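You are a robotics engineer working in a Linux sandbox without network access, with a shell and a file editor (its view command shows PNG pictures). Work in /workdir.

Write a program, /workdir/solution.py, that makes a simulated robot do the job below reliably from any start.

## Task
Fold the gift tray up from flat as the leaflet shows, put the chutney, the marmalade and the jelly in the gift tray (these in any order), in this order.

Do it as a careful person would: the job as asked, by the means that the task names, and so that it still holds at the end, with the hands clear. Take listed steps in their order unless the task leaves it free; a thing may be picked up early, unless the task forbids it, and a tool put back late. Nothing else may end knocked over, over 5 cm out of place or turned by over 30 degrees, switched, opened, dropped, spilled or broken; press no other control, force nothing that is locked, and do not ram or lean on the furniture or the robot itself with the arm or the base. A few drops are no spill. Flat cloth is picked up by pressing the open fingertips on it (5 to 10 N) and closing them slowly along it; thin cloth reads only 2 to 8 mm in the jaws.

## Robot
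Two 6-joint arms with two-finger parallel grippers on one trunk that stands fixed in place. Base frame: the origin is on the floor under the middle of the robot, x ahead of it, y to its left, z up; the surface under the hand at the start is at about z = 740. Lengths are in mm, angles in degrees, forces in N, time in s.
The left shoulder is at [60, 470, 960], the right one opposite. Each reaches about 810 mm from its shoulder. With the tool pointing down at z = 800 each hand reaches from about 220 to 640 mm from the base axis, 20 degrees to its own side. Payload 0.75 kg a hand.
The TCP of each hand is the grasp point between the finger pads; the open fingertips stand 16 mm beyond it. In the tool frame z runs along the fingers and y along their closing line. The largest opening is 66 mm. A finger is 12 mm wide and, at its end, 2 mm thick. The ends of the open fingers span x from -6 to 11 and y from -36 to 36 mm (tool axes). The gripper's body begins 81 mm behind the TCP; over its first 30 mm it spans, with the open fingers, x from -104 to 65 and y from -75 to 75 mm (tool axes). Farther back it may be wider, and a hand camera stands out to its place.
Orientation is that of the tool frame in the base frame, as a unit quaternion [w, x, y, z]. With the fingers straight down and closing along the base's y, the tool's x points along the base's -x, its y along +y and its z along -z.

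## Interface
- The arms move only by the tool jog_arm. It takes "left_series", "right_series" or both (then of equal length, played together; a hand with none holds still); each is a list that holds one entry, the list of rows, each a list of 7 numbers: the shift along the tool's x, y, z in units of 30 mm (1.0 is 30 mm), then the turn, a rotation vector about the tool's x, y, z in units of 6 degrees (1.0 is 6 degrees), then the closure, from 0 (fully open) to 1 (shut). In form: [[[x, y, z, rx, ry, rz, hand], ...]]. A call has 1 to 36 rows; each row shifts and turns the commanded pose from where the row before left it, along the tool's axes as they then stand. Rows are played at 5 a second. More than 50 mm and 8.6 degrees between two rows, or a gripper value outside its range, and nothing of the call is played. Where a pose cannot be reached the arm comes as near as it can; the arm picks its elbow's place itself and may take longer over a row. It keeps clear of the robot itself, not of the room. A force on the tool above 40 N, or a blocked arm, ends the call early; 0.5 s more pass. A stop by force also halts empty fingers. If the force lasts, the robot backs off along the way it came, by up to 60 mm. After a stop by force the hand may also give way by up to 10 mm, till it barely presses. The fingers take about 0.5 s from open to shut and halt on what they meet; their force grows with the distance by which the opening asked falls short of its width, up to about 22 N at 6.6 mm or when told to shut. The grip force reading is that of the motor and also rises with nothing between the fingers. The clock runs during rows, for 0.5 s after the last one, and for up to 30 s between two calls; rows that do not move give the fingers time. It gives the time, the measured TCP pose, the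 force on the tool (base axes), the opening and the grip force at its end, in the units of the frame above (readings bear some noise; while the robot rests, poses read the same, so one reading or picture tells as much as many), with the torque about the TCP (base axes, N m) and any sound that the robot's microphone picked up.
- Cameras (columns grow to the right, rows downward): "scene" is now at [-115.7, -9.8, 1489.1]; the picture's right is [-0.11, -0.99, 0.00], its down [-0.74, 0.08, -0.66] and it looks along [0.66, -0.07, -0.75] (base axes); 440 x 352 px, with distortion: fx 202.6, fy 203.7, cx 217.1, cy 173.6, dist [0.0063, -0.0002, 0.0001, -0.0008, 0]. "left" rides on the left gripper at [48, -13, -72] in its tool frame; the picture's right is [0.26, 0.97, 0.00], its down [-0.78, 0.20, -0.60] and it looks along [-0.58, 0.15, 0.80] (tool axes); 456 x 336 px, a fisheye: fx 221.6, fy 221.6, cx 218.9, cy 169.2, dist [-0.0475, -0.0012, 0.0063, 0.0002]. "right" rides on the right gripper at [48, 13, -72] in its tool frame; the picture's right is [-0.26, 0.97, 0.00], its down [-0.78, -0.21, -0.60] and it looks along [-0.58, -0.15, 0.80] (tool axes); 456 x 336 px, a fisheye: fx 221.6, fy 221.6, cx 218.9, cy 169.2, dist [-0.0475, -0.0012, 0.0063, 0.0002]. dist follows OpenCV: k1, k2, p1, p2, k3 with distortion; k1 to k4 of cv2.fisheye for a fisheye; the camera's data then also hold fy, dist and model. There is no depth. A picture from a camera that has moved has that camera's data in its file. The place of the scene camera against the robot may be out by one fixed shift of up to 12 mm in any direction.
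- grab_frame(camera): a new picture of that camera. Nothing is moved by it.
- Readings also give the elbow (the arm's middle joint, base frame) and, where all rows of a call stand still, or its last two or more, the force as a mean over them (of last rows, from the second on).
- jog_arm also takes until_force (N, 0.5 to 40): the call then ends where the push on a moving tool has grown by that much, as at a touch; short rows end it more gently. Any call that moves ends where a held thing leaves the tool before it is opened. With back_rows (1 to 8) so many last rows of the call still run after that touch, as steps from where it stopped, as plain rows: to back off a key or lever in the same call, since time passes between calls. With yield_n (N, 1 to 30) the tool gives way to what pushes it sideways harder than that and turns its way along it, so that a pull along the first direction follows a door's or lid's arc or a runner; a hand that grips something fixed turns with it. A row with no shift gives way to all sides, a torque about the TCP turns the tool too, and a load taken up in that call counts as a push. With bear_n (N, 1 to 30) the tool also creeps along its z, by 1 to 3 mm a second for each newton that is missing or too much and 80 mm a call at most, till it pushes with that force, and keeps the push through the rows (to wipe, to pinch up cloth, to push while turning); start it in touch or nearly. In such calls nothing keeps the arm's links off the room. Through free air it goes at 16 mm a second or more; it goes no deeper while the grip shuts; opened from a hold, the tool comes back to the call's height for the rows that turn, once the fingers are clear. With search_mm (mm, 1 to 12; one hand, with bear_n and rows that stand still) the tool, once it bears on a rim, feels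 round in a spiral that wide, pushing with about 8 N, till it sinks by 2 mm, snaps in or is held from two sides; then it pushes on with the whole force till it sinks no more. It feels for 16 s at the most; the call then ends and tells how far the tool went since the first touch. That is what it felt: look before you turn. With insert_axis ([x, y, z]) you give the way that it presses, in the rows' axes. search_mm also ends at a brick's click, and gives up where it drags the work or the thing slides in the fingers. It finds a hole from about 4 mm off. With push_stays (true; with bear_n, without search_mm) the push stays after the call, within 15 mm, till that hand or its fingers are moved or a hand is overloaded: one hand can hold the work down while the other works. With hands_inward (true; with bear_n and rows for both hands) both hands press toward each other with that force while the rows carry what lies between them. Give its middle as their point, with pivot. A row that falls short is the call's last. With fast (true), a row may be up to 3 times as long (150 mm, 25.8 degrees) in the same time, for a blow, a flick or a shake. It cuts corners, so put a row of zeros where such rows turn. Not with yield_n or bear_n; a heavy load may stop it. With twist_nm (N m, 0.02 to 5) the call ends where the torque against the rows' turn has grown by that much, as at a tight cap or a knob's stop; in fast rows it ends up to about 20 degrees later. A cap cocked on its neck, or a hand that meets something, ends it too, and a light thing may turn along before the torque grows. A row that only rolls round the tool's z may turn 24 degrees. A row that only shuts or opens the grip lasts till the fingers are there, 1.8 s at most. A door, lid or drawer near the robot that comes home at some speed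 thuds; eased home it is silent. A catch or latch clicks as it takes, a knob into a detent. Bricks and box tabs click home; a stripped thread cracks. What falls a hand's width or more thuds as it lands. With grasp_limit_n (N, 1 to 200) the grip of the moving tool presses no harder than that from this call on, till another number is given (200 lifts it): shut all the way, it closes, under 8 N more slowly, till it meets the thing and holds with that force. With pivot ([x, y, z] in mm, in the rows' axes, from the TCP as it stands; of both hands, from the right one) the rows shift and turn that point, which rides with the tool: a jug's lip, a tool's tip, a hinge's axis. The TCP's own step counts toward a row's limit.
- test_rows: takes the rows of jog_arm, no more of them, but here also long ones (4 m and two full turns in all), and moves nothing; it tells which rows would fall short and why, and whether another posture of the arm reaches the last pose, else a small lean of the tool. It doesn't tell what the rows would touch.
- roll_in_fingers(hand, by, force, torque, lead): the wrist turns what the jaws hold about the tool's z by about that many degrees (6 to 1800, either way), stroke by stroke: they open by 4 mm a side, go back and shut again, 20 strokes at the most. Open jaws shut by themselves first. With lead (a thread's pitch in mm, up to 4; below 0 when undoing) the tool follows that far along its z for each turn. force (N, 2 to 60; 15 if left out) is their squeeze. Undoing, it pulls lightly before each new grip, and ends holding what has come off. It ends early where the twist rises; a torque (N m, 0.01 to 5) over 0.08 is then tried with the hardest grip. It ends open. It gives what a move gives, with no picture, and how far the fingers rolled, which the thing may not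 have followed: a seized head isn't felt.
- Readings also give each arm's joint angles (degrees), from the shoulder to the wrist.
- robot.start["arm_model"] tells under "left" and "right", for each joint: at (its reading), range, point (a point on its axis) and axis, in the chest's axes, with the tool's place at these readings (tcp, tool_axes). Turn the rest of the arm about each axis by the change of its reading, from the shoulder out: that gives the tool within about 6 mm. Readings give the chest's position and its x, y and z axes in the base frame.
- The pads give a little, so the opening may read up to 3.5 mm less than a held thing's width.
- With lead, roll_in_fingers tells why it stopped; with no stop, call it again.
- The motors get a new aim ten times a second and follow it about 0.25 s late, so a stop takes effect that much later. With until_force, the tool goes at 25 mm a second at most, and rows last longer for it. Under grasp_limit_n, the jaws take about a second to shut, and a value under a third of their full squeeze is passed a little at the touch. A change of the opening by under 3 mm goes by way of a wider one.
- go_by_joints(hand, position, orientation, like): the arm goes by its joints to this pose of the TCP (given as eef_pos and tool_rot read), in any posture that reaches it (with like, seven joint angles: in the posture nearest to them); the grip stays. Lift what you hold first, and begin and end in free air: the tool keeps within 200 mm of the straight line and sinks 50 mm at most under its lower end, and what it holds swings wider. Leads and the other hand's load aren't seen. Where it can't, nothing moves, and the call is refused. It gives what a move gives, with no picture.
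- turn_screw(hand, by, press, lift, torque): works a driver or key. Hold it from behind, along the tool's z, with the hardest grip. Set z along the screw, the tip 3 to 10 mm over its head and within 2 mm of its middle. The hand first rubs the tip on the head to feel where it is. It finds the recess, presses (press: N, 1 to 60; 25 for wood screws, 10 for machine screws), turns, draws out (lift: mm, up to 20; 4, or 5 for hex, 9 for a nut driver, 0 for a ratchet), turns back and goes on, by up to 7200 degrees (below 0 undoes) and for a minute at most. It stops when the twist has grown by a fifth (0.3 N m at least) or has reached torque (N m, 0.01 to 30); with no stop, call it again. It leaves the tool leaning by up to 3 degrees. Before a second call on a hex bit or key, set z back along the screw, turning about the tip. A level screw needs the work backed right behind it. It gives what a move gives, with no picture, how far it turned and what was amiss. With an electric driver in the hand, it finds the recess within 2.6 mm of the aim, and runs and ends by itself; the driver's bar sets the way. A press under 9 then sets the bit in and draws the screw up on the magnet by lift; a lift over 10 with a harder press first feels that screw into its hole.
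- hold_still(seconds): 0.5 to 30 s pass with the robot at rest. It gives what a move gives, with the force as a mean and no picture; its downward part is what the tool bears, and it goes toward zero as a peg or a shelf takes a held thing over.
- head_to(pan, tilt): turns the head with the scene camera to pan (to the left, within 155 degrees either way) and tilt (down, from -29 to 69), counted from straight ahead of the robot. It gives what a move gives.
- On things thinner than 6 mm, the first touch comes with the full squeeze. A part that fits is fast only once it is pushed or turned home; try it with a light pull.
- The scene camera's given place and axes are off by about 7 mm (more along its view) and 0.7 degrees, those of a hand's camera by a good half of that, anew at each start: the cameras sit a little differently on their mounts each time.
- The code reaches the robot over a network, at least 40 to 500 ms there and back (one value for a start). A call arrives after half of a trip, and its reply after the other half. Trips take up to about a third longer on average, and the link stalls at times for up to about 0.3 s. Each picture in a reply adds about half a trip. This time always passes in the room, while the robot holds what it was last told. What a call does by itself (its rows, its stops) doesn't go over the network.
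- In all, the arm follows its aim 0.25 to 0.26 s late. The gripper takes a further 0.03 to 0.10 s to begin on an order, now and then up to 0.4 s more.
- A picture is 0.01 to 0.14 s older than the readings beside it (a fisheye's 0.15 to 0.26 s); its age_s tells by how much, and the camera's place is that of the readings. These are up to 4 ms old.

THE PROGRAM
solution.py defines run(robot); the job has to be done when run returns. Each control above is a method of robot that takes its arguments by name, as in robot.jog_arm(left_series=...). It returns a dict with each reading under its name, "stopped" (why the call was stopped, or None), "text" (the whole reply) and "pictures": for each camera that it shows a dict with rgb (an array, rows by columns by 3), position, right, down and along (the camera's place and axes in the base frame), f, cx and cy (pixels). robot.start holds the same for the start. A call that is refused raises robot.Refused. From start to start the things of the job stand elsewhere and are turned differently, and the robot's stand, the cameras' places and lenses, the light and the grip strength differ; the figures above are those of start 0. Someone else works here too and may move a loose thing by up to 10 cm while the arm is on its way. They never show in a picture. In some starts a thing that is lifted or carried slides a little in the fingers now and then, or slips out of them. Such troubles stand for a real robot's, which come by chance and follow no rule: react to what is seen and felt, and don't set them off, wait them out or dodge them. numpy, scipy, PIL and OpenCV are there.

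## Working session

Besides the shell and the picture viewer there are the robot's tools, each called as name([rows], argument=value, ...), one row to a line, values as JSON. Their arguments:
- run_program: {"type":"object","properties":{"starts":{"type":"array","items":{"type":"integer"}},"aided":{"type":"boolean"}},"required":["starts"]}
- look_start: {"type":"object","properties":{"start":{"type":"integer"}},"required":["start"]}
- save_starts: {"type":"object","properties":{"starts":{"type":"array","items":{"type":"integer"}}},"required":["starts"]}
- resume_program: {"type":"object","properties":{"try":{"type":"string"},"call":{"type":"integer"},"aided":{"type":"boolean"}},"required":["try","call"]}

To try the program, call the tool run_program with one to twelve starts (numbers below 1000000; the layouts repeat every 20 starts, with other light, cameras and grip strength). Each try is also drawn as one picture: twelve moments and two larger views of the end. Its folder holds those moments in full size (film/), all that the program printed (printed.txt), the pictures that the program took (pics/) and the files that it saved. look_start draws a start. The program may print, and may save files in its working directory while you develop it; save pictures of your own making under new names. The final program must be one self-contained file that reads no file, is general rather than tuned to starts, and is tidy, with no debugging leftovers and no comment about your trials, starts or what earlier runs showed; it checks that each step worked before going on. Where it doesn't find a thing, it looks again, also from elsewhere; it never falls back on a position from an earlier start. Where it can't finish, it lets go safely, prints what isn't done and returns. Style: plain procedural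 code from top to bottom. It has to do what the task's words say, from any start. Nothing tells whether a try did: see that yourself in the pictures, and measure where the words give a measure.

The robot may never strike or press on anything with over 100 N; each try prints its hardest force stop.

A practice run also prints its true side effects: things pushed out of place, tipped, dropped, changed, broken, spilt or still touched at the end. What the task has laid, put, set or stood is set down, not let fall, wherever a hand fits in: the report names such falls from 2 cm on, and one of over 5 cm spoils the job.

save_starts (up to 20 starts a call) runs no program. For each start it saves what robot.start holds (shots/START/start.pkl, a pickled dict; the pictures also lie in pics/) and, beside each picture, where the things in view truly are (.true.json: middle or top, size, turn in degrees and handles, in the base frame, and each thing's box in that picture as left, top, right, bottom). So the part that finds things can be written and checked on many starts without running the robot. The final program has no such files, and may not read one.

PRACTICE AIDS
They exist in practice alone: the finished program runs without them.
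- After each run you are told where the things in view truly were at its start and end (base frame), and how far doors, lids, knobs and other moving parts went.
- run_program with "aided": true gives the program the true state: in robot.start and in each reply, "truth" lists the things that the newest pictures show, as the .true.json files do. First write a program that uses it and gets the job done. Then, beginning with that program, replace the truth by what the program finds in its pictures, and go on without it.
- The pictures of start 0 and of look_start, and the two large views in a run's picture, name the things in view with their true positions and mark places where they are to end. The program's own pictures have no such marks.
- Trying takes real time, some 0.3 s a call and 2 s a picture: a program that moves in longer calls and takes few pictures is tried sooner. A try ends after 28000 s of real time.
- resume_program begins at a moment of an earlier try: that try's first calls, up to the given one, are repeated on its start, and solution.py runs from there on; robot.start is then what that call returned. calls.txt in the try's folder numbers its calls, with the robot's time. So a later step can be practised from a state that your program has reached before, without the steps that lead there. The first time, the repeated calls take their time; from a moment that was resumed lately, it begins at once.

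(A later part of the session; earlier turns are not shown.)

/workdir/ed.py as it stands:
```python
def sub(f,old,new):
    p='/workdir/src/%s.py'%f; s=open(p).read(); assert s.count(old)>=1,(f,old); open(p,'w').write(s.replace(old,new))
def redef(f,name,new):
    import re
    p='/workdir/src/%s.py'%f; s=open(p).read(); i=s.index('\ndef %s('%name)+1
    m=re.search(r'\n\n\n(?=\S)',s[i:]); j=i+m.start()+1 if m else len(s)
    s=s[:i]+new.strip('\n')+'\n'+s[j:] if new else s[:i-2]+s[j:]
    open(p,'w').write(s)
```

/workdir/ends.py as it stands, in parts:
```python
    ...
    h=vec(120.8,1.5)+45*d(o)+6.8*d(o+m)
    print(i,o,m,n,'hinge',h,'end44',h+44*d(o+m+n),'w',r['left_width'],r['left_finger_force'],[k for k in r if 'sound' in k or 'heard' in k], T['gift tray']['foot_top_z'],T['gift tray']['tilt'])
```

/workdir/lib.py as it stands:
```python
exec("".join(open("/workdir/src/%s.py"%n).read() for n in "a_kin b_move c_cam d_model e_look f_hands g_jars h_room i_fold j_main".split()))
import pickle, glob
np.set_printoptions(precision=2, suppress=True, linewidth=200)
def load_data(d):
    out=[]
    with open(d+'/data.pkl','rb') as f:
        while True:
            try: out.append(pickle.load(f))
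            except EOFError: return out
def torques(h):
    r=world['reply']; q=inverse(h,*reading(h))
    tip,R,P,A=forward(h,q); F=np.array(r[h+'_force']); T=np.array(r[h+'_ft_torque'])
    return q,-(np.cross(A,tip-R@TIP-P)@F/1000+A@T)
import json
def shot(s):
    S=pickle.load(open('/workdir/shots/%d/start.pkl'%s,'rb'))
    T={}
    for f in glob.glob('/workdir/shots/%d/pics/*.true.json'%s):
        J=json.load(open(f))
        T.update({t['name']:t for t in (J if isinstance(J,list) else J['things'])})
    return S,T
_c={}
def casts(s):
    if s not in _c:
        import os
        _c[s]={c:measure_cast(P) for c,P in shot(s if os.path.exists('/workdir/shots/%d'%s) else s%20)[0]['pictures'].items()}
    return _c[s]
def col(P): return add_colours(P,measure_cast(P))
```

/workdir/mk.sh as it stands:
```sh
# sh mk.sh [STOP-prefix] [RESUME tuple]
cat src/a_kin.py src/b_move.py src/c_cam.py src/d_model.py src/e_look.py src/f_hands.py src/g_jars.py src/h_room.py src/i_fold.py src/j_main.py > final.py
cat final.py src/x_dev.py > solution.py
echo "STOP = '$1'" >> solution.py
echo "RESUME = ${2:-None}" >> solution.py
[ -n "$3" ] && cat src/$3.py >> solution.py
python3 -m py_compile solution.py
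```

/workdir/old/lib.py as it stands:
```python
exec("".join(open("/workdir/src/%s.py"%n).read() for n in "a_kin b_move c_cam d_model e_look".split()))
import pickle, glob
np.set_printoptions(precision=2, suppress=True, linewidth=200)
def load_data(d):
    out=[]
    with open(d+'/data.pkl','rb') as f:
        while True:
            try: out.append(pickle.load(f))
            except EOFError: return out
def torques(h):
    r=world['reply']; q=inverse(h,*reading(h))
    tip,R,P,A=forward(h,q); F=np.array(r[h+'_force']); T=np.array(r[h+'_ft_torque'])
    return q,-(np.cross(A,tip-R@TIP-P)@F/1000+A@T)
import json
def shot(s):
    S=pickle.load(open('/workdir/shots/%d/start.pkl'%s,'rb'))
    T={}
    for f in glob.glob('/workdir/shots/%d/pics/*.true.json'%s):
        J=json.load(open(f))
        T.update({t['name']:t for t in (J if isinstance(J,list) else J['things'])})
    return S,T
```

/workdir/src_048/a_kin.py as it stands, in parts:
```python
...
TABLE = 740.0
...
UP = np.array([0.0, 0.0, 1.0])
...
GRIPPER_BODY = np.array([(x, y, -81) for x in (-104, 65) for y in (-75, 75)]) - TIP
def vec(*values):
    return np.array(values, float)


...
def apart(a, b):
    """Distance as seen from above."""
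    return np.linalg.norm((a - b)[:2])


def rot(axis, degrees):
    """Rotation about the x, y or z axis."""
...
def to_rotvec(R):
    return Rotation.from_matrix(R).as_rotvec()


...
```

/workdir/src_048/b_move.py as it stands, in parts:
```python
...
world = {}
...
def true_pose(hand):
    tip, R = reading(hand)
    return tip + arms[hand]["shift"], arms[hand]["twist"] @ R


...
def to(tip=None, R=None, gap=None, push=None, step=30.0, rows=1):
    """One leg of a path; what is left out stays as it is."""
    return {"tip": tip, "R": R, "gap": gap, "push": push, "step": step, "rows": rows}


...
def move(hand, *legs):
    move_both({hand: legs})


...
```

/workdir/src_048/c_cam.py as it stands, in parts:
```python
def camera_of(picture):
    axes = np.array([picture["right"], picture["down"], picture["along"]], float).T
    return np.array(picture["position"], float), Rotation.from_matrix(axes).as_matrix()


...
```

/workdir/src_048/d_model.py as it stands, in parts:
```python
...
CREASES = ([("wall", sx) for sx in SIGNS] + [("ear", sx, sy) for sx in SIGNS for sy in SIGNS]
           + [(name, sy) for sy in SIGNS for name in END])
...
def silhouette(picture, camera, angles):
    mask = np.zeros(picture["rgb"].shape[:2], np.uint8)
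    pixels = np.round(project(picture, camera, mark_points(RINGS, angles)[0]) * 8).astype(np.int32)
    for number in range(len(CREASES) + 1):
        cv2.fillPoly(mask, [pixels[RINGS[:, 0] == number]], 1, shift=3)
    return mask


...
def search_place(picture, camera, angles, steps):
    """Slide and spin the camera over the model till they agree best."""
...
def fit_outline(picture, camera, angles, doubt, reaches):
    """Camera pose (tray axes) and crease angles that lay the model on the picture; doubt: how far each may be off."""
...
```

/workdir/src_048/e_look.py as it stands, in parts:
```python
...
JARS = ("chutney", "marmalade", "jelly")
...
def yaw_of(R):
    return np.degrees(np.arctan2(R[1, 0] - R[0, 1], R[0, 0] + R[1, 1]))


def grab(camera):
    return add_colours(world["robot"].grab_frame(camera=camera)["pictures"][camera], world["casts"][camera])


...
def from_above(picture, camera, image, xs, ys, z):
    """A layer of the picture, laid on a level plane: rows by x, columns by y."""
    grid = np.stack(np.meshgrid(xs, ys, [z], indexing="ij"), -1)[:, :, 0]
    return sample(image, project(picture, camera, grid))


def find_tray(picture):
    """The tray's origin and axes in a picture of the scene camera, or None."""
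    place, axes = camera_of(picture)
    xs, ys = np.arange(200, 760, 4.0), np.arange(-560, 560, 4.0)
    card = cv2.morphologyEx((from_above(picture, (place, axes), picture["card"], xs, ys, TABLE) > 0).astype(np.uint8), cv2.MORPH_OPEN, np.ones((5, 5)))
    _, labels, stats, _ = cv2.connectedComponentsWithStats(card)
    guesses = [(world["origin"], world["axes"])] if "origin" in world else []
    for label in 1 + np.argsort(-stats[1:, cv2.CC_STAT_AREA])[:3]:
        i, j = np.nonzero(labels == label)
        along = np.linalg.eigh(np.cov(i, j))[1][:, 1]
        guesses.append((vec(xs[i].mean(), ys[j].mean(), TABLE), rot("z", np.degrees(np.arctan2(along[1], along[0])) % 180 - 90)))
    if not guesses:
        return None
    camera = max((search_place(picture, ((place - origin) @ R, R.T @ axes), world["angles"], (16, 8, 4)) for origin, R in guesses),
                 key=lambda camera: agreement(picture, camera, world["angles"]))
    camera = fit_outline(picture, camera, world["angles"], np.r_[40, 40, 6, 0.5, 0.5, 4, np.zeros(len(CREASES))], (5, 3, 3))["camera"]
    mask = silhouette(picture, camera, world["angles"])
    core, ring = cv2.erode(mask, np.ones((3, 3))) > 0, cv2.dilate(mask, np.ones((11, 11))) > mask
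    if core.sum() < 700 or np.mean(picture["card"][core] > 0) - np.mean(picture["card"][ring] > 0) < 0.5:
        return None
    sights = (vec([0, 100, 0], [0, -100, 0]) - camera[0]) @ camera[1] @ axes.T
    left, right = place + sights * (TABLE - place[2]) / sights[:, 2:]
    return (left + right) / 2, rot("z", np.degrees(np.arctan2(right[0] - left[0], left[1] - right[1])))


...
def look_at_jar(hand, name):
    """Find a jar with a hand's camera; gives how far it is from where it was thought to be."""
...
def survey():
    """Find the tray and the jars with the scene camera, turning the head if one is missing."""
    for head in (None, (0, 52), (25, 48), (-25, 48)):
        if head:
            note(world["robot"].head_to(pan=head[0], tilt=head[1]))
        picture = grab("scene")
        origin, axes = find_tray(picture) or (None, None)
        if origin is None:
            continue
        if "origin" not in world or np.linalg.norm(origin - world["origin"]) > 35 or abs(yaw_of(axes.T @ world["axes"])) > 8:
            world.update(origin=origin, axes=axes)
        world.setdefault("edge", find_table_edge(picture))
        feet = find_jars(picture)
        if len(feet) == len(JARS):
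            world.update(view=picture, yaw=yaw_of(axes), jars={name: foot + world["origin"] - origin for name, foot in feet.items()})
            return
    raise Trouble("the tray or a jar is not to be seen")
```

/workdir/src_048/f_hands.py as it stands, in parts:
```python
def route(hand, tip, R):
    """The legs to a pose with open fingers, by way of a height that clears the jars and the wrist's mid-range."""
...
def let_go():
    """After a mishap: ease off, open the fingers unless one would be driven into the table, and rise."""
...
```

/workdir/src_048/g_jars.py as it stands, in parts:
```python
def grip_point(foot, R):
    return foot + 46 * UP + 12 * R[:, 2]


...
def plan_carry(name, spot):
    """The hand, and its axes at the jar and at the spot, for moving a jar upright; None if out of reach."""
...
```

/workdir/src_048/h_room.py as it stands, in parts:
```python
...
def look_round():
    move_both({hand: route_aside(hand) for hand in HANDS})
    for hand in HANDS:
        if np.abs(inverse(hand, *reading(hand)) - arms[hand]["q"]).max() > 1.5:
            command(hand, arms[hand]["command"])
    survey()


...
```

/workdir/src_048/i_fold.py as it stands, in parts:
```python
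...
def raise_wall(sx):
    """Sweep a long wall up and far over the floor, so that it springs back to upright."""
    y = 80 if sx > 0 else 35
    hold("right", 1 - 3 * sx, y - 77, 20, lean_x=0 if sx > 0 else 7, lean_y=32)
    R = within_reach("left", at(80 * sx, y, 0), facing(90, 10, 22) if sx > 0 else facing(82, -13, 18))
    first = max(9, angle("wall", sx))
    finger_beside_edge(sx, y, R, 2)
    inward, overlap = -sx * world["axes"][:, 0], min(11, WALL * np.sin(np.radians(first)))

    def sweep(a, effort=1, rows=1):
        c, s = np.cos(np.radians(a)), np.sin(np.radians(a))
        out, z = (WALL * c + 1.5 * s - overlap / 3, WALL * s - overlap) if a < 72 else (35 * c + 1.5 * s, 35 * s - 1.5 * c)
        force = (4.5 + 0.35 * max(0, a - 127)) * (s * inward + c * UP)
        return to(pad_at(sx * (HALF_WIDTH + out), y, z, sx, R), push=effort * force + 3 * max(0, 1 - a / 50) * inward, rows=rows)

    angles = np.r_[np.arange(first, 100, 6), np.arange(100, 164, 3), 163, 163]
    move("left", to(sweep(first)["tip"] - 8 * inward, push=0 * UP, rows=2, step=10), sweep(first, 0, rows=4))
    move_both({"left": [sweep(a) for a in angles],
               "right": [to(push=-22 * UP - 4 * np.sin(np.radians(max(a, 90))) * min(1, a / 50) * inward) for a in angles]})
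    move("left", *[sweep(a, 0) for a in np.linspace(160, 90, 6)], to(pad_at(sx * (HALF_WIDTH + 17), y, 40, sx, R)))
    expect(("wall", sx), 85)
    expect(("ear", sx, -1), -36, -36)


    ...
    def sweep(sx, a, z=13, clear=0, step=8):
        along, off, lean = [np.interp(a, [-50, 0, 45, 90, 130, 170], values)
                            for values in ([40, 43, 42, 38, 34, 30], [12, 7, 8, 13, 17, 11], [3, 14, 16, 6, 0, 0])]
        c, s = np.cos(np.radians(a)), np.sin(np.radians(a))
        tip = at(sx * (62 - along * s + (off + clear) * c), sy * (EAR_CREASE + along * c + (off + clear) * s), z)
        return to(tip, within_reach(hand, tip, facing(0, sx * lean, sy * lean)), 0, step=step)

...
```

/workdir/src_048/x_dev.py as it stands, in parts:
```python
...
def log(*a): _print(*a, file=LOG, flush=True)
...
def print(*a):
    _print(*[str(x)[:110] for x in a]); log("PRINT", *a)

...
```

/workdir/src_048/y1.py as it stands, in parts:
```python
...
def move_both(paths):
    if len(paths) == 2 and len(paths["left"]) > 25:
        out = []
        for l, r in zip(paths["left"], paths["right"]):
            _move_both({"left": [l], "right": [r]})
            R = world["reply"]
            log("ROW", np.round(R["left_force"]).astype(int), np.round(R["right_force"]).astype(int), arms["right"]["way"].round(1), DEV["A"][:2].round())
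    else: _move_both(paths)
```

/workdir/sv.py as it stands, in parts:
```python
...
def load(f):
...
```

View /workdir/v/a.png

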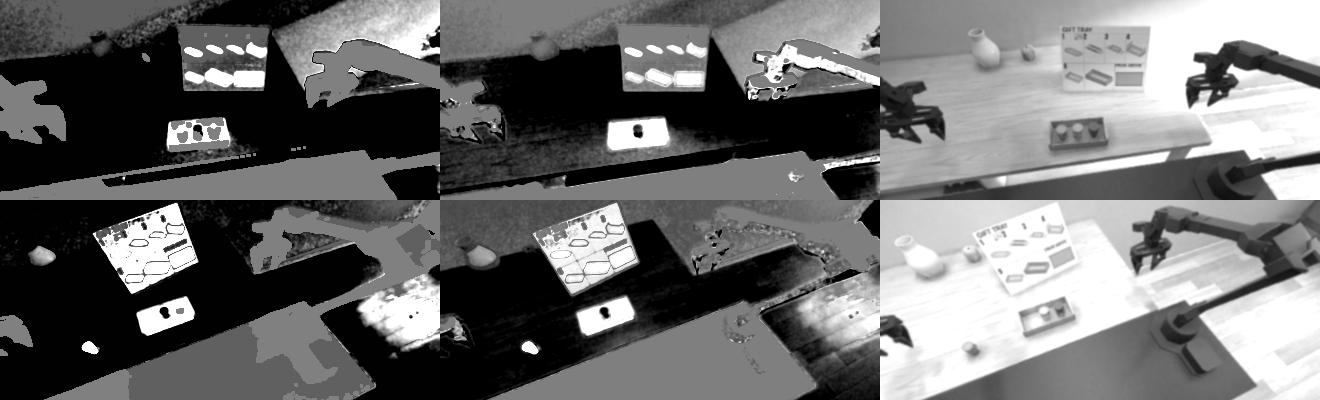

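```bash
cd /workdir; python3 - <<'E'
from ed import *
redef('e_look','find_tray','''
def fit_tray(picture, origin, R):
    """From a guess, how well the tray stands out in a picture of the scene camera, and its origin and axes."""
    place, axes = camera_of(picture)
    camera = search_place(picture, ((place - origin) @ R, R.T @ axes), world["angles"], (16, 8, 4))
    camera = fit_outline(picture, camera, world["angles"], np.r_[40, 40, 6, 0.5, 0.5, 4, np.zeros(len(CREASES))], (5, 3, 3))["camera"]
    mask = silhouette(picture, camera, world["angles"])
    core, ring = cv2.erode(mask, np.ones((3, 3))) > 0, cv2.dilate(mask, np.ones((11, 11))) > mask
    card = (picture["pink"] > 0.55) & (picture["light"] > 0.25)
    score = np.mean(card[core]) - np.mean(picture["card"][ring] > 0) if core.sum() > 700 else 0
    sights = (vec([0, 100, 0], [0, -100, 0]) - camera[0]) @ camera[1] @ axes.T
    left, right = place + sights * (TABLE - place[2]) / sights[:, 2:]
    return score, (left + right) / 2, rot("z", np.degrees(np.arctan2(right[0] - left[0], left[1] - right[1])))


def find_tray(picture):
    """The best fit of the tray, from its last known place and from the large pink patches not far from it."""
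    xs, ys = np.arange(200, 760, 4.0), np.arange(-560, 560, 4.0)
    card = from_above(picture, camera_of(picture), picture["card"], xs, ys, TABLE) > 0
    _, labels, stats, _ = cv2.connectedComponentsWithStats(cv2.morphologyEx(np.uint8(card), cv2.MORPH_OPEN, np.ones((5, 5))))
    guesses = [(world["origin"], world["axes"])] if "origin" in world else []
    for label in 1 + np.argsort(-stats[1:, cv2.CC_STAT_AREA])[:3]:
        i, j = np.nonzero(labels == label)
        middle, along = vec(xs[i].mean(), ys[j].mean(), TABLE), np.linalg.eigh(np.cov(i, j))[1][:, 1]
        if apart(middle, world.get("origin", middle)) < 180:
            guesses.append((middle, rot("z", np.degrees(np.arctan2(along[1], along[0])) % 180 - 90)))
    return max((fit_tray(picture, *guess) for guess in guesses), key=lambda fit: fit[0], default=(0, None, None))
''')
sub('e_look','''        origin, axes = find_tray(picture) or (None, None)
        if origin is None:
''','''        score, origin, axes = find_tray(picture)
        if score < 0.5:
''')
E
cat > t35.py <<'E'
from sv import *
import lib,os
_f=lib.fit_tray; F=[]
def ft(*a):
    r=_f(*a); F.append(r); return r
lib.fit_tray=ft
R=[]
def one(tag,P,t):
    F.clear(); s,o,A=find_tray(P); c=np.array(t['centre'])
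    R.append((tag,s,apart(o,c),(yaw_of(A)-t['yaw'])%180-90,max([f[0] for f in F if apart(f[1],c)>45]+[0])))
for s in sorted(map(int,os.listdir('shots'))):
    S,T=shot(s); world.clear(); world['angles']=np.zeros(12)
    if 'gift tray' in T: one(s,col(S['pictures']['scene']),T['gift tray'])
for d in sorted(glob.glob('runs/04[48]_*')):
    fs=[f for f in sorted(glob.glob(d+'/snap_*.pkl')) if pickle.load(open(f,'rb'))['cam']=='scene']
    for f in fs[:1]+fs[::-1][:-1:3]+[f for f in fs if f.endswith(('180/snap_083.pkl','191/snap_073.pkl'))]:
        S=load(f); one(f[5:17]+f[-8:-4],grab('scene'),S['T']['gift tray'])
print(len(R))
for name,key in (('score',lambda r:r[1]),('err',lambda r:-r[2]),('yaw',lambda r:-abs(r[3])),('margin',lambda r:r[1]-r[4])):
    print(name); [print('   %s %.2f %.0f %.1f %.2f'%r) for r in sorted(R,key=key)[:6]]
E
time python3 t35.py
```

```text
242
score
   048_start180_090 0.74 470 -14.6 0.74
   044_start162_083 0.85 15 -0.2 0.00
   048_start180_093 0.86 12 0.5 0.00
   048_start182_089 0.86 3 -0.9 0.00
   048_start184_079 0.86 1 0.4 0.00
   044_start161_092 0.86 12 -1.2 0.00
err
   048_start180_090 0.74 470 -14.6 0.74
   044_start174_060 0.98 28 -0.1 0.00
   044_start174_088 0.89 28 0.4 0.00
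   044_start174_070 0.97 28 0.1 0.00
   044_start174_001 0.97 27 0.5 0.53
   044_start174_050 0.99 26 0.2 0.00
yaw
   048_start180_090 0.74 470 -14.6 0.74
   044_start179_043 0.98 5 -2.2 0.00
   044_start179_069 0.96 4 -1.7 0.00
   044_start179_053 0.96 4 -1.6 0.00
   124 1.00 7 1.6 0.37
   044_start179_033 0.99 7 -1.6 0.00
margin
   048_start180_090 0.74 470 -14.6 0.74
   048_start180_083 0.90 8 -0.5 0.54
   048_start180_077 0.89 8 -1.1 0.51
   136 0.99 6 0.5 0.60
   12 0.95 9 0.0 0.54
   108 0.97 16 -0.8 0.55
real	1m16.758s
user	1m27.658s
sys	0m5.531s
```

```bash
cd /workdir; python3 - <<'E'
from ed import *
sub('e_look','if score < 0.5:','if score < 0.55:')
E
for s in 180 181 185 187; do echo "### $s"; grep -B4 -A1 "limit at 40 N (the readings are from after th'" runs/048_start$s/log.txt | grep -v PRINT | cut -c1-135;  grep -A9 "limit at 40 N (the readings are from after th'" runs/048_start$s/log.txt | grep -o "@.*\]$" | head -3; done
```

```text
### 180
### 181
#108 touch:2 l[-81 30 9] e[-4 1 2] w66 | 
#109 touch:9 l[-81 30 9] e[-4 0 0] w66 | 
  touch l 0.1
#110 raise_wall:16 l[-70 30 11] e[-2 0 1] w66 | 
#111 raise_wall:17 l[-39 29 41] e[-45 -1 21] w66 r[-11 -65 8] e[4 4 5] w0 | N=44 @[423 7 -1] !! ['stopped in row 13 (right hand): the f
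@[423 7 -1] !! ['stopped in row 13 (right hand): the force on the tool passed its limit at 40 N (the readings are from after th']
### 185
### 187
#133 touch:2 l[79 81 14] e[3 1 10] w65 | 
#134 touch:9 l[77 81 6] e[1 1 1] w66 | 
  touch l 7.8
#135 raise_wall:16 l[65 80 11] e[-1 0 1] w66 | F=26 
#136 raise_wall:17 l[3 81 36] e[9 1 19] w66 r[-9 3 7] e[-1 4 4] w14 | F=131 Lo=0 !! ['stopped in row 28 (right hand): the force on the 
```

```bash
cd /workdir; for s in 180 185; do echo "### $s"; grep -m1 -B5 "limit at 40 N" runs/048_start$s/log.txt | cut -c1-135; done; cat > t36.py <<'E'
from lib import *
import sys,re
for d in sorted(glob.glob('runs/04[48]_*')):
    D=load_data(d); L=[l for l in open(d+'/log.txt') if l.startswith('#')]
    for i,l in enumerate(L):
        if 'limit at 40' in l and not d.endswith('156'):
            r0,a0=D[i-1]; r,a=D[i]
            print(d[5:],l.split()[1],re.search(r'row \d+ \(\w+',l)[0],'t %.1f dt %.1f'%(r['clock'],r['clock']-r0['clock']),'F0',r0['right_force'],'F',r['right_force'],'d',np.array(r['right_eef_pos'])-r0['right_eef_pos'],'w',r0['right_width'],r['right_width'],'ff',r0['right_finger_force'],r['right_finger_force'])
E
python3 t36.py
```

```text
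### 180
#195 touch:2 l[-3 240 -1] e[-3 1 1] w20 | 
#196 touch:9 l[-1 238 1] e[-1 -1 1] w20 | 
  touch l -0.6
#197 roll_end:29 l[-1 148 83] e[-1 38 68] w66 | Lo=84 Lr=17 Li=12 
#198 roll_end:29 l[-2 110 15] e[-2 0 0] w28 | N=86 nl=89 fl=89 Lo=88 Lr=98 Li=55 
#199 roll_end:32 l[-4 113 17] e[-4 -5 -9] w17 | Lr=80 Li=86 @[403 -8 -2] !! ['stopped in row 5 (right hand): the force on the tool pass
### 185
  look 26 l 90 0.98 err[1 7 0] dz1.6 tw [ 0.7 -1.7] 
#111 touch:2 l[79 80 13] e[3 0 9] w64 | 
#112 touch:9 l[78 80 6] e[2 0 0] w66 | 
  touch l 6.9
#113 raise_wall:16 l[66 80 6] e[-1 0 -1] w66 | 
#114 raise_wall:17 l[59 81 21] e[65 0 4] w66 r[-8 -5 8] e[0 3 5] w0 | F=24 @[408 7 6] !! ['stopped in row 6 (right hand): the force on 
044_start161 raise_wall:17 row 28 (right t 225.8 dt 6.3 F0 [4.1, 3.5, 21.3] F [-0.3, 1.4, 0.7] d [-1.1  3.8  4.7] w 0.0 0.0 ff 19.3 0.0
044_start161 fold_ears:16 row 27 (right t 436.0 dt 6.1 F0 [2.3, 3.5, 16.0] F [-1.4, -0.6, 1.0] d [ 4.2 -4.6  3.3] w 0.0 0.0 ff 21.0 0.1
044_start172 raise_wall:17 row 15 (right t 247.9 dt 3.7 F0 [4.7, 4.4, 19.8] F [0.3, 0.5, 0.4] d [-1.4  3.   4.1] w 0.0 0.0 ff 17.5 0.1
044_start175 raise_wall:17 row 20 (right t 338.8 dt 4.5 F0 [3.9, 5.4, 19.4] F [1.6, 2.9, 0.0] d [-1.   2.9  4.8] w 0.0 0.0 ff 25.9 0.0
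044_start175 slide_tray:16 row 3 (right t 432.3 dt 1.2 F0 [0.3, 0.8, 10.9] F [2.7, 2.9, 0.0] d [0.3 2.8 0.7] w 0.0 0.0 ff 24.7 0.1
044_start177 raise_wall:17 row 14 (right t 313.9 dt 3.4 F0 [4.3, 5.9, 17.1] F [-1.5, -0.5, 3.1] d [-0.2  1.6  3.8] w 0.0 0.0 ff 18.8 0.1
048_start180 roll_end:32 row 5 (right t 525.8 dt 1.5 F0 [4.6, 3.8, 17.2] F [-1.5, -0.7, 3.1] d [-1.6  3.4  4.1] w 0.0 13.7 ff 14.8 0.1
048_start181 raise_wall:17 row 13 (right t 283.2 dt 3.3 F0 [2.1, 2.6, 20.2] F [-1.5, -1.2, 1.8] d [-1.   1.8  4.7] w 0.0 0.0 ff 18.6 0.1
048_start185 raise_wall:17 row 6 (right t 240.6 dt 1.8 F0 [5.6, 7.1, 19.8] F [0.2, 1.5, 2.6] d [-0.4  3.3  4.8] w 0.0 0.0 ff 21.1 0.0
048_start187 raise_wall:17 row 28 (right t 301.0 dt 6.2 F0 [4.4, 6.0, 19.5] F [-0.1, 1.2, 1.6] d [-0.9  4.1  4.2] w 0.0 13.7 ff 24.3 0.1
```

```bash
cd /workdir; cat > t37.py <<'E'
from lib import *
import sys,re
for d in sorted(glob.glob('runs/04[48]_*')):
    D=load_data(d); A=open(d+'/log.txt').read().split('\n'); L=[l for l in A if l.startswith('#')]
    pos=None
    for i,l in enumerate(L):
        m=re.search(r'@\[(.*?)\]',l)
        if m: pos=m[1]
        if 'raise_wall:16' in l and not 'l[-' in l:
            r,a=D[i-2]; R=a['left']['goal'][1]; k=A.index(l)
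            print(d[5:],'@%-10s'%pos,A[k-1][2:],'lean %.0f'%np.degrees(np.arcsin(-R[1,2])),'body %.0f'%(GRIPPER_BODY@R[2]).min(),'w',r['left_width'],'F',r['left_force'],'dR',np.round(np.array(r['right_eef_pos'])-D[i-3][0]['right_eef_pos'],1),[re.findall(r'F=\d+',x) for x in L[i:i+4]])
E
python3 t37.py | tr -d "'" | sed 's/\[\], //g'
```

```text
044_start156 @436 0 0    touch l 9.0 lean 33 body 10 w 64.5 F [-12.0, 7.5, 18.4] dR [ 0.1 -0.2 -0.1] [[F=26], [F=155], [F=157], [F=86]]
044_start160 @409 -1 -1  touch l 5.9 lean 22 body 37 w 65.1 F [-9.8, 7.9, 16.7] dR [-0.1 -0.3 -0.1] [[F=24], [F=142], [F=145], [F=81]]
044_start161 @404 3 7    touch l 7.6 lean 22 body 39 w 64.8 F [-3.2, 4.6, 18.1] dR [ 0.1 -0.2 -0.2] [[F=21], [F=133], [F=92], [F=71]]
044_start161 @392 2 7    touch l 9.3 lean 23 body 36 w 64.5 F [-5.1, 7.7, 19.5] dR [ 0.1 -0.4 -0.1] [[F=161], [F=86], []]
044_start162 @395 12 -4  touch l 2.1 lean 21 body 35 w 65.0 F [-3.0, 4.7, 14.8] dR [ 0.  -0.2 -0.1] [[F=25], [F=148], [F=160], [F=86]]
044_start166 @400 4 5    touch l 0.6 lean 24 body 33 w 64.8 F [-1.9, 1.9, 12.9] dR [-0.1 -0.2 -0.1] [[F=147], [F=159], [F=85]]
044_start172 @395 5 0    touch l 5.9 lean 21 body 38 w 64.6 F [0.0, 1.5, 16.6] dR [-0.1 -0.4  0. ] [[F=22], [F=48], [F=46], []]
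044_start172 @371 -4 8   touch l 5.9 lean 22 body 38 w 64.3 F [-7.4, 7.3, 19.8] dR [ 0.1 -0.4 -0.1] [[F=47], [F=160], [F=84], []]
044_start173 @418 0 0    touch l 2.9 lean 28 body 20 w 64.8 F [-1.7, 2.5, 12.8] dR [ 0.  -0.3 -0.1] [[F=22], [F=149], [F=158], [F=84]]
044_start174 @395 -1 1   touch l 5.8 lean 21 body 36 w 64.4 F [-5.2, 5.1, 17.4] dR [ 0.  -0.2 -0.1] [[F=28], [F=152], [F=160], [F=88]]
044_start175 @403 1 -5   touch l 9.3 lean 28 body 19 w 64.4 F [-10.1, 7.3, 18.3] dR [ 0.1 -0.2 -0.1] [[F=21], [F=130], [F=74]]
044_start175 @400 -1 -4  touch l 9.9 lean 27 body 23 w 64.1 F [-7.5, 5.6, 18.2] dR [ 0.2 -0.3 -0.2] [[F=76], [F=83], [F=74], []]
044_start175 @373 -7 5   touch l 4.3 lean 23 body 37 w 64.7 F [-5.5, 4.1, 15.0] dR [ 0.  -0.3 -0.1] [[F=160], [F=87], []]
044_start177 @392 -20 4  touch l 1.5 lean 23 body 35 w 64.9 F [-7.7, 7.5, 13.7] dR [ 0.2 -0.2 -0.1] [[F=25], [F=150], [F=160], [F=85]]
044_start178 @395 2 5    touch l 7.0 lean 23 body 37 w 64.8 F [-9.4, 6.0, 18.8] dR [ 0.1 -0.2 -0.1] [[F=22], [F=152], [F=159], [F=86]]
044_start179 @403 11 -3  touch l 0.9 lean 22 body 35 w 65.2 F [0.1, 0.5, 13.1] dR [ 0.1 -0.2 -0.1] [[F=26], [F=142], [F=145], [F=142]]
048_start180 @408 0 -1   touch l 3.8 lean 22 body 37 w 64.4 F [-7.6, 7.1, 16.2] dR [ 0.  -0.3 -0.2] [[F=25], [F=151], [F=160], [F=85]]
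048_start181 @408 10 5   touch l 7.9 lean 22 body 38 w 64.0 F [-6.0, 7.0, 19.4] dR [ 0.  -0.4 -0.2] [[F=22], [F=150], [F=160], [F=86]]
048_start182 @396 16 -4  touch l 1.9 lean 20 body 36 w 65.5 F [-4.6, 3.4, 13.8] dR [-0.1 -0.2 -0.1] [[F=24], [F=149], [F=160], [F=85]]
048_start183 @401 2 8    touch l 2.7 lean 23 body 36 w 65.0 F [-4.3, 4.4, 14.8] dR [ 0.  -0.2 -0.1] [[F=25], [F=156], [F=160], [F=88]]
048_start184 @402 1 -3   touch l -0.4 lean 23 body 33 w 65.6 F [-0.4, 2.2, 9.9] dR [ 0.  -0.2 -0.1] [[F=26], [F=150], [F=160], [F=86]]
048_start185 @411 10 5   touch l 6.9 lean 22 body 37 w 64.4 F [-6.9, 6.8, 19.4] dR [ 0.  -0.3 -0.2] [[F=24], []]
048_start185 @407 11 8   touch l 6.7 lean 23 body 36 w 64.4 F [-2.6, 6.3, 21.8] dR [ 0.1 -0.3 -0.4] [[F=151], [F=159], [F=85]]
048_start186 @396 11 6   touch l 1.3 lean 23 body 34 w 65.2 F [2.8, 0.2, 11.4] dR [ 0.1 -0.1 -0.1] [[F=21], [F=150], [F=160], [F=86]]
048_start187 @396 -11 3  touch l 7.8 lean 22 body 37 w 64.9 F [-1.7, 2.7, 17.1] dR [ 0.  -0.2 -0.2] [[F=26], [F=131], [F=86], [F=71]]
048_start187 @389 4 3    touch l 8.5 lean 22 body 36 w 64.6 F [-0.5, 4.8, 20.0] dR [ 0.  -0.2 -0.2] [[F=160], [F=86], []]
048_start188 @411 4 3    touch l 7.7 lean 22 body 36 w 65.1 F [-3.1, 4.0, 15.8] dR [ 0.  -0.3 -0.1] [[F=26], [F=150], [F=159], [F=86]]
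048_start189 @397 -13 1  touch l -0.0 lean 22 body 36 w 65.6 F [-3.3, 4.7, 9.7] dR [-0.3 -0.3  0. ] [[F=26], [F=149], [F=160], [F=86]]
048_start190 @407 6 -7   touch l 4.5 lean 30 body 14 w 64.4 F [-1.5, 4.7, 16.7] dR [ 0.2 -0.1 -0.1] [[F=131], [F=74]]
048_start190 @407 6 -7   touch l 5.0 lean 29 body 16 w 64.6 F [0.3, 3.3, 15.3] dR [ 0.1 -0.2 -0.1] [[F=143], [F=140], [F=82]]
048_start191 @398 6 3    touch l 6.8 lean 22 body 36 w 64.4 F [0.1, 2.0, 16.9] dR [ 0.1 -0.2 -0.1] [[F=22], [F=150], [F=160], [F=86]]
```

```bash
cd /workdir; for r in 048_start190 044_start175 044_start160 048_start184; do grep -A3 "raise_wall:16 l\[[0-9]" runs/$r/log.txt | cut -c1-110|head -9; done; python3 - <<'E'
from lib import *
for d in ('048_start190','044_start175','044_start160','048_start184','048_start183'):
    d='runs/'+d; D=load_data(d); L=[l for l in open(d+'/log.txt') if l.startswith('#')]
    i=[i for i,l in enumerate(L) if 'raise_wall:16' in l][0]
    for r,a in D[i+2:i+3]: print(d[5:],r['left_force'],r['left_ft_torque'],r['right_force'],r['right_ft_torque'],np.round(r['left_joint angles']), np.degrees(to_rotvec(a['left']['twist'])).round(1))
E
```

```text
#159 raise_wall:16 l[68 81 6] e[2 -1 -1] w66 | 
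#160 raise_wall:17 l[8 81 26] e[15 -1 10] w66 r[-7 5 3] e[-1 0 0] w0 | F=131 Lo=0 
#161 raise_wall:17 l[8 81 26] e[15 -1 9] w66 r[-7 5 3] e[-1 0 0] w0 | 
#162 raise_wall:19 l[46 81 44] e[3 -1 -1] w66 | F=74 
--
#188 raise_wall:16 l[39 82 35] e[0 0 -2] w66 | 
#189 raise_wall:17 l[-2 78 28] e[5 -4 11] w66 r[-6 4 3] e[0 0 0] w0 | F=143 fr=-18 fl=-18 
#190 raise_wall:19 l[45 83 46] e[2 1 1] w66 | F=140 fr=-16 fl=-16 
#191 inspect:2 l[6 178 104] e[6 -12 19] w66 r[-68 -445 222] e[-1 0 2] w66 | F=82 fr=-6 fl=-6 
#128 raise_wall:16 l[68 81 8] e[2 0 2] w66 | F=21 
#129 raise_wall:17 l[5 81 32] e[12 0 16] w66 r[-6 1 3] e[-1 -1 0] w0 | F=130 
#130 raise_wall:17 l[5 81 32] e[12 0 15] w66 r[-6 1 2] e[-2 -1 -1] w0 | 
#131 raise_wall:19 l[44 80 47] e[0 -1 2] w66 | F=74 
--
#157 raise_wall:16 l[40 82 38] e[2 1 -1] w66 | F=76 
#158 raise_wall:17 l[2 76 40] e[9 -4 23] w66 r[-1 6 7] e[0 3 4] w0 | F=83 @[377 -6 4] !! ['stopped in row 20 (
PRINT raise the far wall: stopped in row 20 (right hand): the force on the tool passed its limit at 40 N (the 
#159 take_stock:5 l[3 76 40] e[1 0 0] w66 | F=74 @[373 -7 5] 
#111 raise_wall:16 l[66 79 8] e[-1 -1 0] w66 | F=24 
#112 raise_wall:17 l[-1 81 29] e[5 2 12] w66 r[-2 8 2] e[-1 1 -1] w0 | F=142 fr=-14 fl=-14 Ro=0 Lo=0 @[406 -3 
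#113 raise_wall:17 l[-2 81 28] e[4 1 11] w66 r[-2 7 2] e[-1 1 -1] w0 | F=145 fr=-24 fl=-24 
#114 raise_wall:19 l[44 83 49] e[1 3 3] w66 | F=81 fr=-8 fl=-8 
#112 raise_wall:16 l[65 76 11] e[-2 -4 3] w66 | F=26 
#113 raise_wall:17 l[-6 78 26] e[0 -1 9] w66 r[-3 7 2] e[-2 0 -1] w0 | F=150 fr=-36 fl=-36 Lo=0 
#114 raise_wall:17 l[-9 78 21] e[-3 -1 3] w66 r[-3 7 3] e[-3 0 0] w0 | F=160 fr=-76 fl=-75 
#115 raise_wall:19 l[44 79 49] e[1 -1 3] w66 | F=86 fr=-37 fl=-36 
048_start190 [13.8, 0.1, 24.0] [-0.2, -0.74, 0.12] [1.7, 4.6, 24.8] [-0.13, -0.33, -0.43] [34. 43.  0. 86. 44. 50. 85.] [0.6 2.3 2. ]
044_start175 [8.2, 0.8, 25.6] [-0.14, -0.84, 0.05] [1.8, 5.4, 23.3] [0.02, -0.18, -0.49] [33. 42.  0. 87. 46. 52. 89.] [ 3.6 -2.  -1.1]
044_start160 [5.6, 3.9, 25.0] [-0.11, -0.99, 0.17] [-3.3, 0.1, 22.0] [0.36, -0.22, -0.51] [ 38.  42.   0.  84.  32.  52. 109.] [ 0.6 -1.2  0.2]
048_start184 [10.7, -2.0, 19.4] [-0.02, -0.47, 0.12] [-0.4, 1.3, 21.0] [0.31, -0.08, -0.19] [ 40.  42.   0.  87.  29.  48. 110.] [-2.5  1.5 -0.8]
048_start183 [10.6, 0.4, 20.7] [0.17, -0.58, 0.02] [2.5, 6.6, 20.5] [0.28, -0.22, -0.21] [ 42.  38.   0.  94.  32.  42. 115.] [-0.3  2.4  1.2]
```

```bash
cd /workdir; python3 - <<'E'
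from ed import *
sub('i_fold','''    move("left", *[sweep(a, 0) for a in np.linspace(160, 90, 6)]''','''    if true_pose("left")[0][2] > sweep(163)["tip"][2] + 7:
        move("left", sweep(163, 1.4, rows=4), to(rows=2))
    move("left", *[sweep(a, 0) for a in np.linspace(160, 90, 6)]''')
E
for s in 182 187 188 183; do echo "# $s"; awk '/== loosen the far/,/== loosen the near/' runs/048_start$s/log.txt | grep "loosen_wall\|touch l\|touch r" | tail -16 | cut -c1-110 | sed 's/loosen_wall//' | grep -v ":17\|:16"; done; grep "== raise the far" runs/048_start190/log.txt
```

```text
# 182
  touch l 1.9
  touch r 1.7
  touch r -0.4
  touch l -1.3
#94 :13 l[-70 -12 4] e[1 4 0] w66 r[70 -45 3] e[2 -1 0] w0 | 
#95 :15 l[4 7 110] e[34 23 -3] w66 | F=5 
  touch r -1.2
  touch l -0.3
#123 :13 l[-64 -10 4] e[7 6 0] w66 r[76 -77 3] e[2 -2 0] w0 | 
#124 :15 l[-13 -3 110] e[17 14 -3] w66 | N=4 F=45 Ro=2 @[413 13 -5] 
# 187
  touch l 2.7
  touch r 2.1
  touch r -0.3
  touch l 1.8
#65 :13 l[-71 8 4] e[1 0 0] w66 r[66 -26 3] e[-1 0 0] w0 | 
#66 :15 l[7 29 111] e[36 21 -2] w66 | F=4 
  touch r -0.3
  touch l 2.5
#94 :13 l[-64 13 5] e[7 3 1] w66 r[70 -60 3] e[-1 -1 0] w0 | 
#95 :15 l[-6 21 114] e[23 12 1] w66 | N=3 F=49 Ro=2 Lo=2 @[416 -10 2] 
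# 188
  touch l 4.0
  touch r 2.4
  touch r 0.7
  touch l 2.1
#50 :13 l[-70 1 4] e[1 0 0] w66 r[70 -35 3] e[0 0 0] w0 | 
#51 :15 l[9 22 111] e[38 21 -2] w66 | F=5 
  touch r 0.4
  touch l 3.3
#79 :13 l[-65 3 4] e[6 4 0] w66 r[72 -79 3] e[1 0 0] w0 | 
#80 :15 l[-4 12 115] e[25 12 2] w66 | N=3 F=50 Ro=2 Lo=2 @[430 4 2] 
# 183
  touch l 1.6
  touch r 2.8
  touch r -2.0
  touch l 0.9
#71 :13 l[-71 1 5] e[1 0 1] w66 r[76 -23 2] e[-1 1 -1] w0 | 
#72 :15 l[-8 11 112] e[21 10 -1] w66 | N=4 F=49 Ro=3 Lo=2 @[418 3 7] 
== raise the far wall call 145 t=328
```

```bash
cd /workdir; awk '/== loosen the far/,/== loosen the near/' runs/048_start188/log.txt | grep -v "let_go\|take_stock" | tail -42 | cut -c1-120
```

```text
  touch r 0.7
#44 hover:3 l[-71 0 74] e[0 -1 0] w66 | 
  look 11 l 123 1.00 err[-3  2  1] dz-1.1 tw [ 3.4 -2.1] 
#46 finger_beside_edge:3 l[-79 0 19] e[0 -1 0] w66 | 
  look 12 l 107 1.00 err[-2  3  1] dz-1.5 tw [ 3.2 -2.1] 
#48 touch:2 l[-75 -1 6] e[2 -2 4] w66 | 
#49 touch:9 l[-75 -1 4] e[2 -2 0] w66 | 
  touch l 2.1
#50 loosen_wall:13 l[-70 1 4] e[1 0 0] w66 r[70 -35 3] e[0 0 0] w0 | 
#51 loosen_wall:15 l[9 22 111] e[38 21 -2] w66 | F=5 
#52 loosen_wall:16 l[-49 6 40] e[18 5 3] w66 | 
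#53 loosen_wall:17 l[-82 3 25] e[-1 2 -1] w66 r[66 -33 3] e[-3 2 0] w0 | 
#54 inspect:2 l[-13 159 104] e[-13 -31 19] w66 r[-132 -428 222] e[0 -2 2] w66 | F=7 @[408 2 2] 
#55 inspect:2 l[-1 190 85] e[-1 0 0] w66 r[-133 -428 221] e[-1 -2 1] w66 | 
  look 13 l 181 0.92 err[ 2 -1  2] dz-0.6 tw [ 3.4 -1. ] F=6(7)
PRINT loosen the far wall: not done yet
#63 look_round:1 l[-82 436 222] e[0 1 2] w66 r[-135 -422 220] e[2 1 0] w66 | 
  survey 14 err[ 2 -1  2] edge 222 [-6 -5] [1 0] [ 5 -3] 
#65 inspect:2 l[0 190 84] e[0 0 -1] w66 r[-133 -421 220] e[4 1 0] w66 | 
  look 15 l 172 0.92 err[ 1 -2  2] dz-0.6 tw [ 3.4 -1. ] F=6(7)
#67 hover:3 r[70 -29 76] e[1 1 1] w66 | 
  look 16 r 84 0.99 err[-2 -4  2] dz0.3 tw [ 1.  -2.3] 
#69 hold:4 r[71 -29 17] e[2 1 2] w0 | 
#70 touch:2 r[71 -30 3] e[2 1 2] w0 | 
#71 touch:9 r[71 -30 3] e[2 1 0] w0 | 
  touch r 0.4
#72 hover:3 l[-70 4 107] e[1 4 33] w66 | 
#73 hover:3 l[-73 1 73] e[-2 1 -1] w66 | 
  look 17 l 94 0.73 err[-9 32  1] dz0.4 tw [ 3.6 -1.5] 
#75 finger_beside_edge:3 l[-81 1 18] e[-2 0 -1] w66 | 
  look 18 l 70 0.69 err[-7 43  2] dz-0.3 tw [ 3.4 -1.7] 
#77 touch:2 l[-79 -3 7] e[-2 -2 5] w66 | F=4 
#78 touch:9 l[-79 -1 4] e[-3 -1 0] w66 | 
  touch l 3.3
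#79 loosen_wall:13 l[-65 3 4] e[6 4 0] w66 r[72 -79 3] e[1 0 0] w0 | 
#80 loosen_wall:15 l[-4 12 115] e[25 12 2] w66 | N=3 F=50 Ro=2 Lo=2 @[430 4 2] 
#81 loosen_wall:16 l[-56 3 40] e[12 4 2] w66 | N=1 F=20 @[411 3 2] 
#82 loosen_wall:17 l[-78 0 27] e[3 0 1] w66 r[71 -79 3] e[0 0 0] w0 | F=15 
#83 inspect:2 l[-10 159 105] e[-10 -31 20] w66 r[-132 -471 223] e[0 -3 3] w66 | Ro=1 
#84 inspect:2 l[0 190 84] e[0 0 -1] w66 r[-133 -471 222] e[0 -3 2] w66 | 
  look 19 l 187 0.98 err[ 5 -2  2] dz-0.3 tw [ 3.4 -1. ] F=16(17)
== loosen the near wall call 85 t=201
```

```bash
cd /workdir; python3 sv.py 3 1 048:188:11,17,18; python3 - <<'E'
from sv import *
for n in (11,17):
    S=load('runs/048_start188/snap_%03d.pkl'%n); print(world['angles'].round(1),S['A'].round(1))
E
grep -h "look [0-9]* [lr] .* err" runs/04[48]_*/log.txt /dev/null -H | python3 -c "
import sys,re
n=0
for l in sys.stdin:
    n+=1; m=re.search(r'err\[(.*?)\]',l); v=list(map(int,m[1].split()))
    if max(abs(v[0]),abs(v[1]))>13 or abs(v[2])>5: print(l.strip()[5:80])
print(n)"
```

```text
[0. 0. 0. 0. 0. 0. 0. 0. 0. 0. 0. 0.] [ 0.1  0.1  0.1  0.   0.1  0.1  0.  -0.  -0.   0.1  0.7  0. ]
[0.  5.3 0.  0.  0.  0.  0.  0.  0.  0.  0.  0. ] [ 0.7  7.6  0.1  0.   0.2  0.1  1.  -0.  -0.   0.9  0.7  0. ]
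044_start161/log.txt:  look 11 l 124 0.98 err[ 4 24 -1] dz-0.4 tw [ 1.1 -5.
044_start161/log.txt:  look 12 l 117 0.99 err[ 5 21  0] dz-0.9 tw [ 0.5 -5.
044_start161/log.txt:  look 35 l 119 0.93 err[11 25  1] dz-1.4 tw [ 0.9 -5.
044_start161/log.txt:  look 36 l 95 0.92 err[12 25  2] dz-0.8 tw [ 0.6 -4.8
048_start181/log.txt:  look 11 l 129 0.97 err[ 4 25  0] dz0.1 tw [ 1.  -5.2
048_start181/log.txt:  look 12 l 102 0.99 err[ 5 23  1] dz-0.0 tw [ 0.5 -5.
048_start181/log.txt:  look 26 l 118 0.94 err[ 9 24  1] dz-1.1 tw [ 0.8 -4.
048_start181/log.txt:  look 27 l 87 0.96 err[12 24  1] dz-0.3 tw [ 0.6 -4.8
048_start181/log.txt:  look 35 l 114 0.97 err[ 9 22  1] dz-0.9 tw [ 1.2 -4.
048_start181/log.txt:  look 36 l 64 0.93 err[11 21  2] dz-0.2 tw [ 0.9 -4.6
048_start182/log.txt:  look 25 l 89 0.73 err[ 0 22  0] dz-0.6 tw [-2.   2.3
048_start182/log.txt:  look 26 l 70 0.64 err[-2 28 -1] dz-0.7 tw [-2.  2.]
048_start185/log.txt:  look 35 l 122 0.98 err[ 4 15  0] dz1.7 tw [-0.7 -1.8
048_start186/log.txt:  look 31 l 98 0.92 err[ -9 -14  -1] dz1.4 tw [-0.8  3
048_start187/log.txt:  look 21 l 101 0.79 err[-7 33 -1] dz2.1 tw [ 2.3 -1.4
048_start187/log.txt:  look 22 l 77 0.71 err[-6 39  0] dz1.7 tw [ 2.1 -1.6]
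048_start188/log.txt:  look 17 l 94 0.73 err[-9 32  1] dz0.4 tw [ 3.6 -1.5]
048_start188/log.txt:  look 18 l 70 0.69 err[-7 43  2] dz-0.3 tw [ 3.4 -1.7
048_start191/log.txt:  look 11 l 124 1.00 err[ 4 15  0] dz0.2 tw [-0.3 -3.2
048_start191/log.txt:  look 12 l 116 0.98 err[ 4 14  0] dz0.3 tw [-0.6 -3.2
048_start191/log.txt:  look 26 l 112 0.90 err[ 8 18  1] dz-0.2 tw [ 0.6 -3.
048_start191/log.txt:  look 27 l 99 0.99 err[ 8 17  1] dz0.0 tw [ 0.3 -2.9]
1149
```

View /workdir/v/a.png

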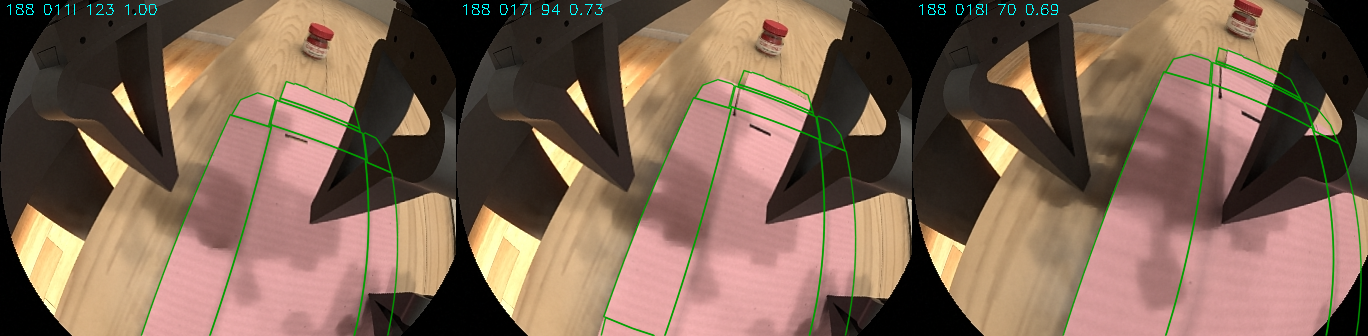

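```bash
cd /workdir; cat > src/y3.py <<'E'
def topple(name, way):
    foot = world["jars"][name]
    hand, R, _ = plan_carry(name, foot)
    move(hand, *route(hand, grip_point(foot, R) + 55 * UP, R))
    look_at_jar(hand, name)
    foot = world["jars"][name]
    d = rot("z", way)[:, 0]
    move(hand, to(foot - 40 * d + 90 * UP, gap=8, rows=3), to(foot - 40 * d + 50 * UP, step=10), to(foot - 25 * d + 50 * UP, rows=2), to(foot + 25 * d + 54 * UP, rows=2), to(foot + 10 * d + 100 * UP, rows=4), to(rows=8))
def fold_tray():
    look_round()
    rng = np.random.default_rng(int(world["origin"][0] * 10))
    for name in JARS:
        way = rng.uniform(-180, 180); log("topple", name, way)
        try: topple(name, way)
        except Exception as e: log(repr(e)); let_go()
    try: look_round()
    except Trouble as e: log(repr(e))
def pack_jars():
    for name in JARS:
        try:
            foot = world["jars"][name]
            hand, R, _ = plan_carry(name, foot)
            move(hand, *route(hand, grip_point(foot, R) + 55 * UP, R))
            look_at_jar(hand, name)
        except Exception as e: log(repr(e))
E
sh mk.sh "" None y3
```

```text
(no output)
```

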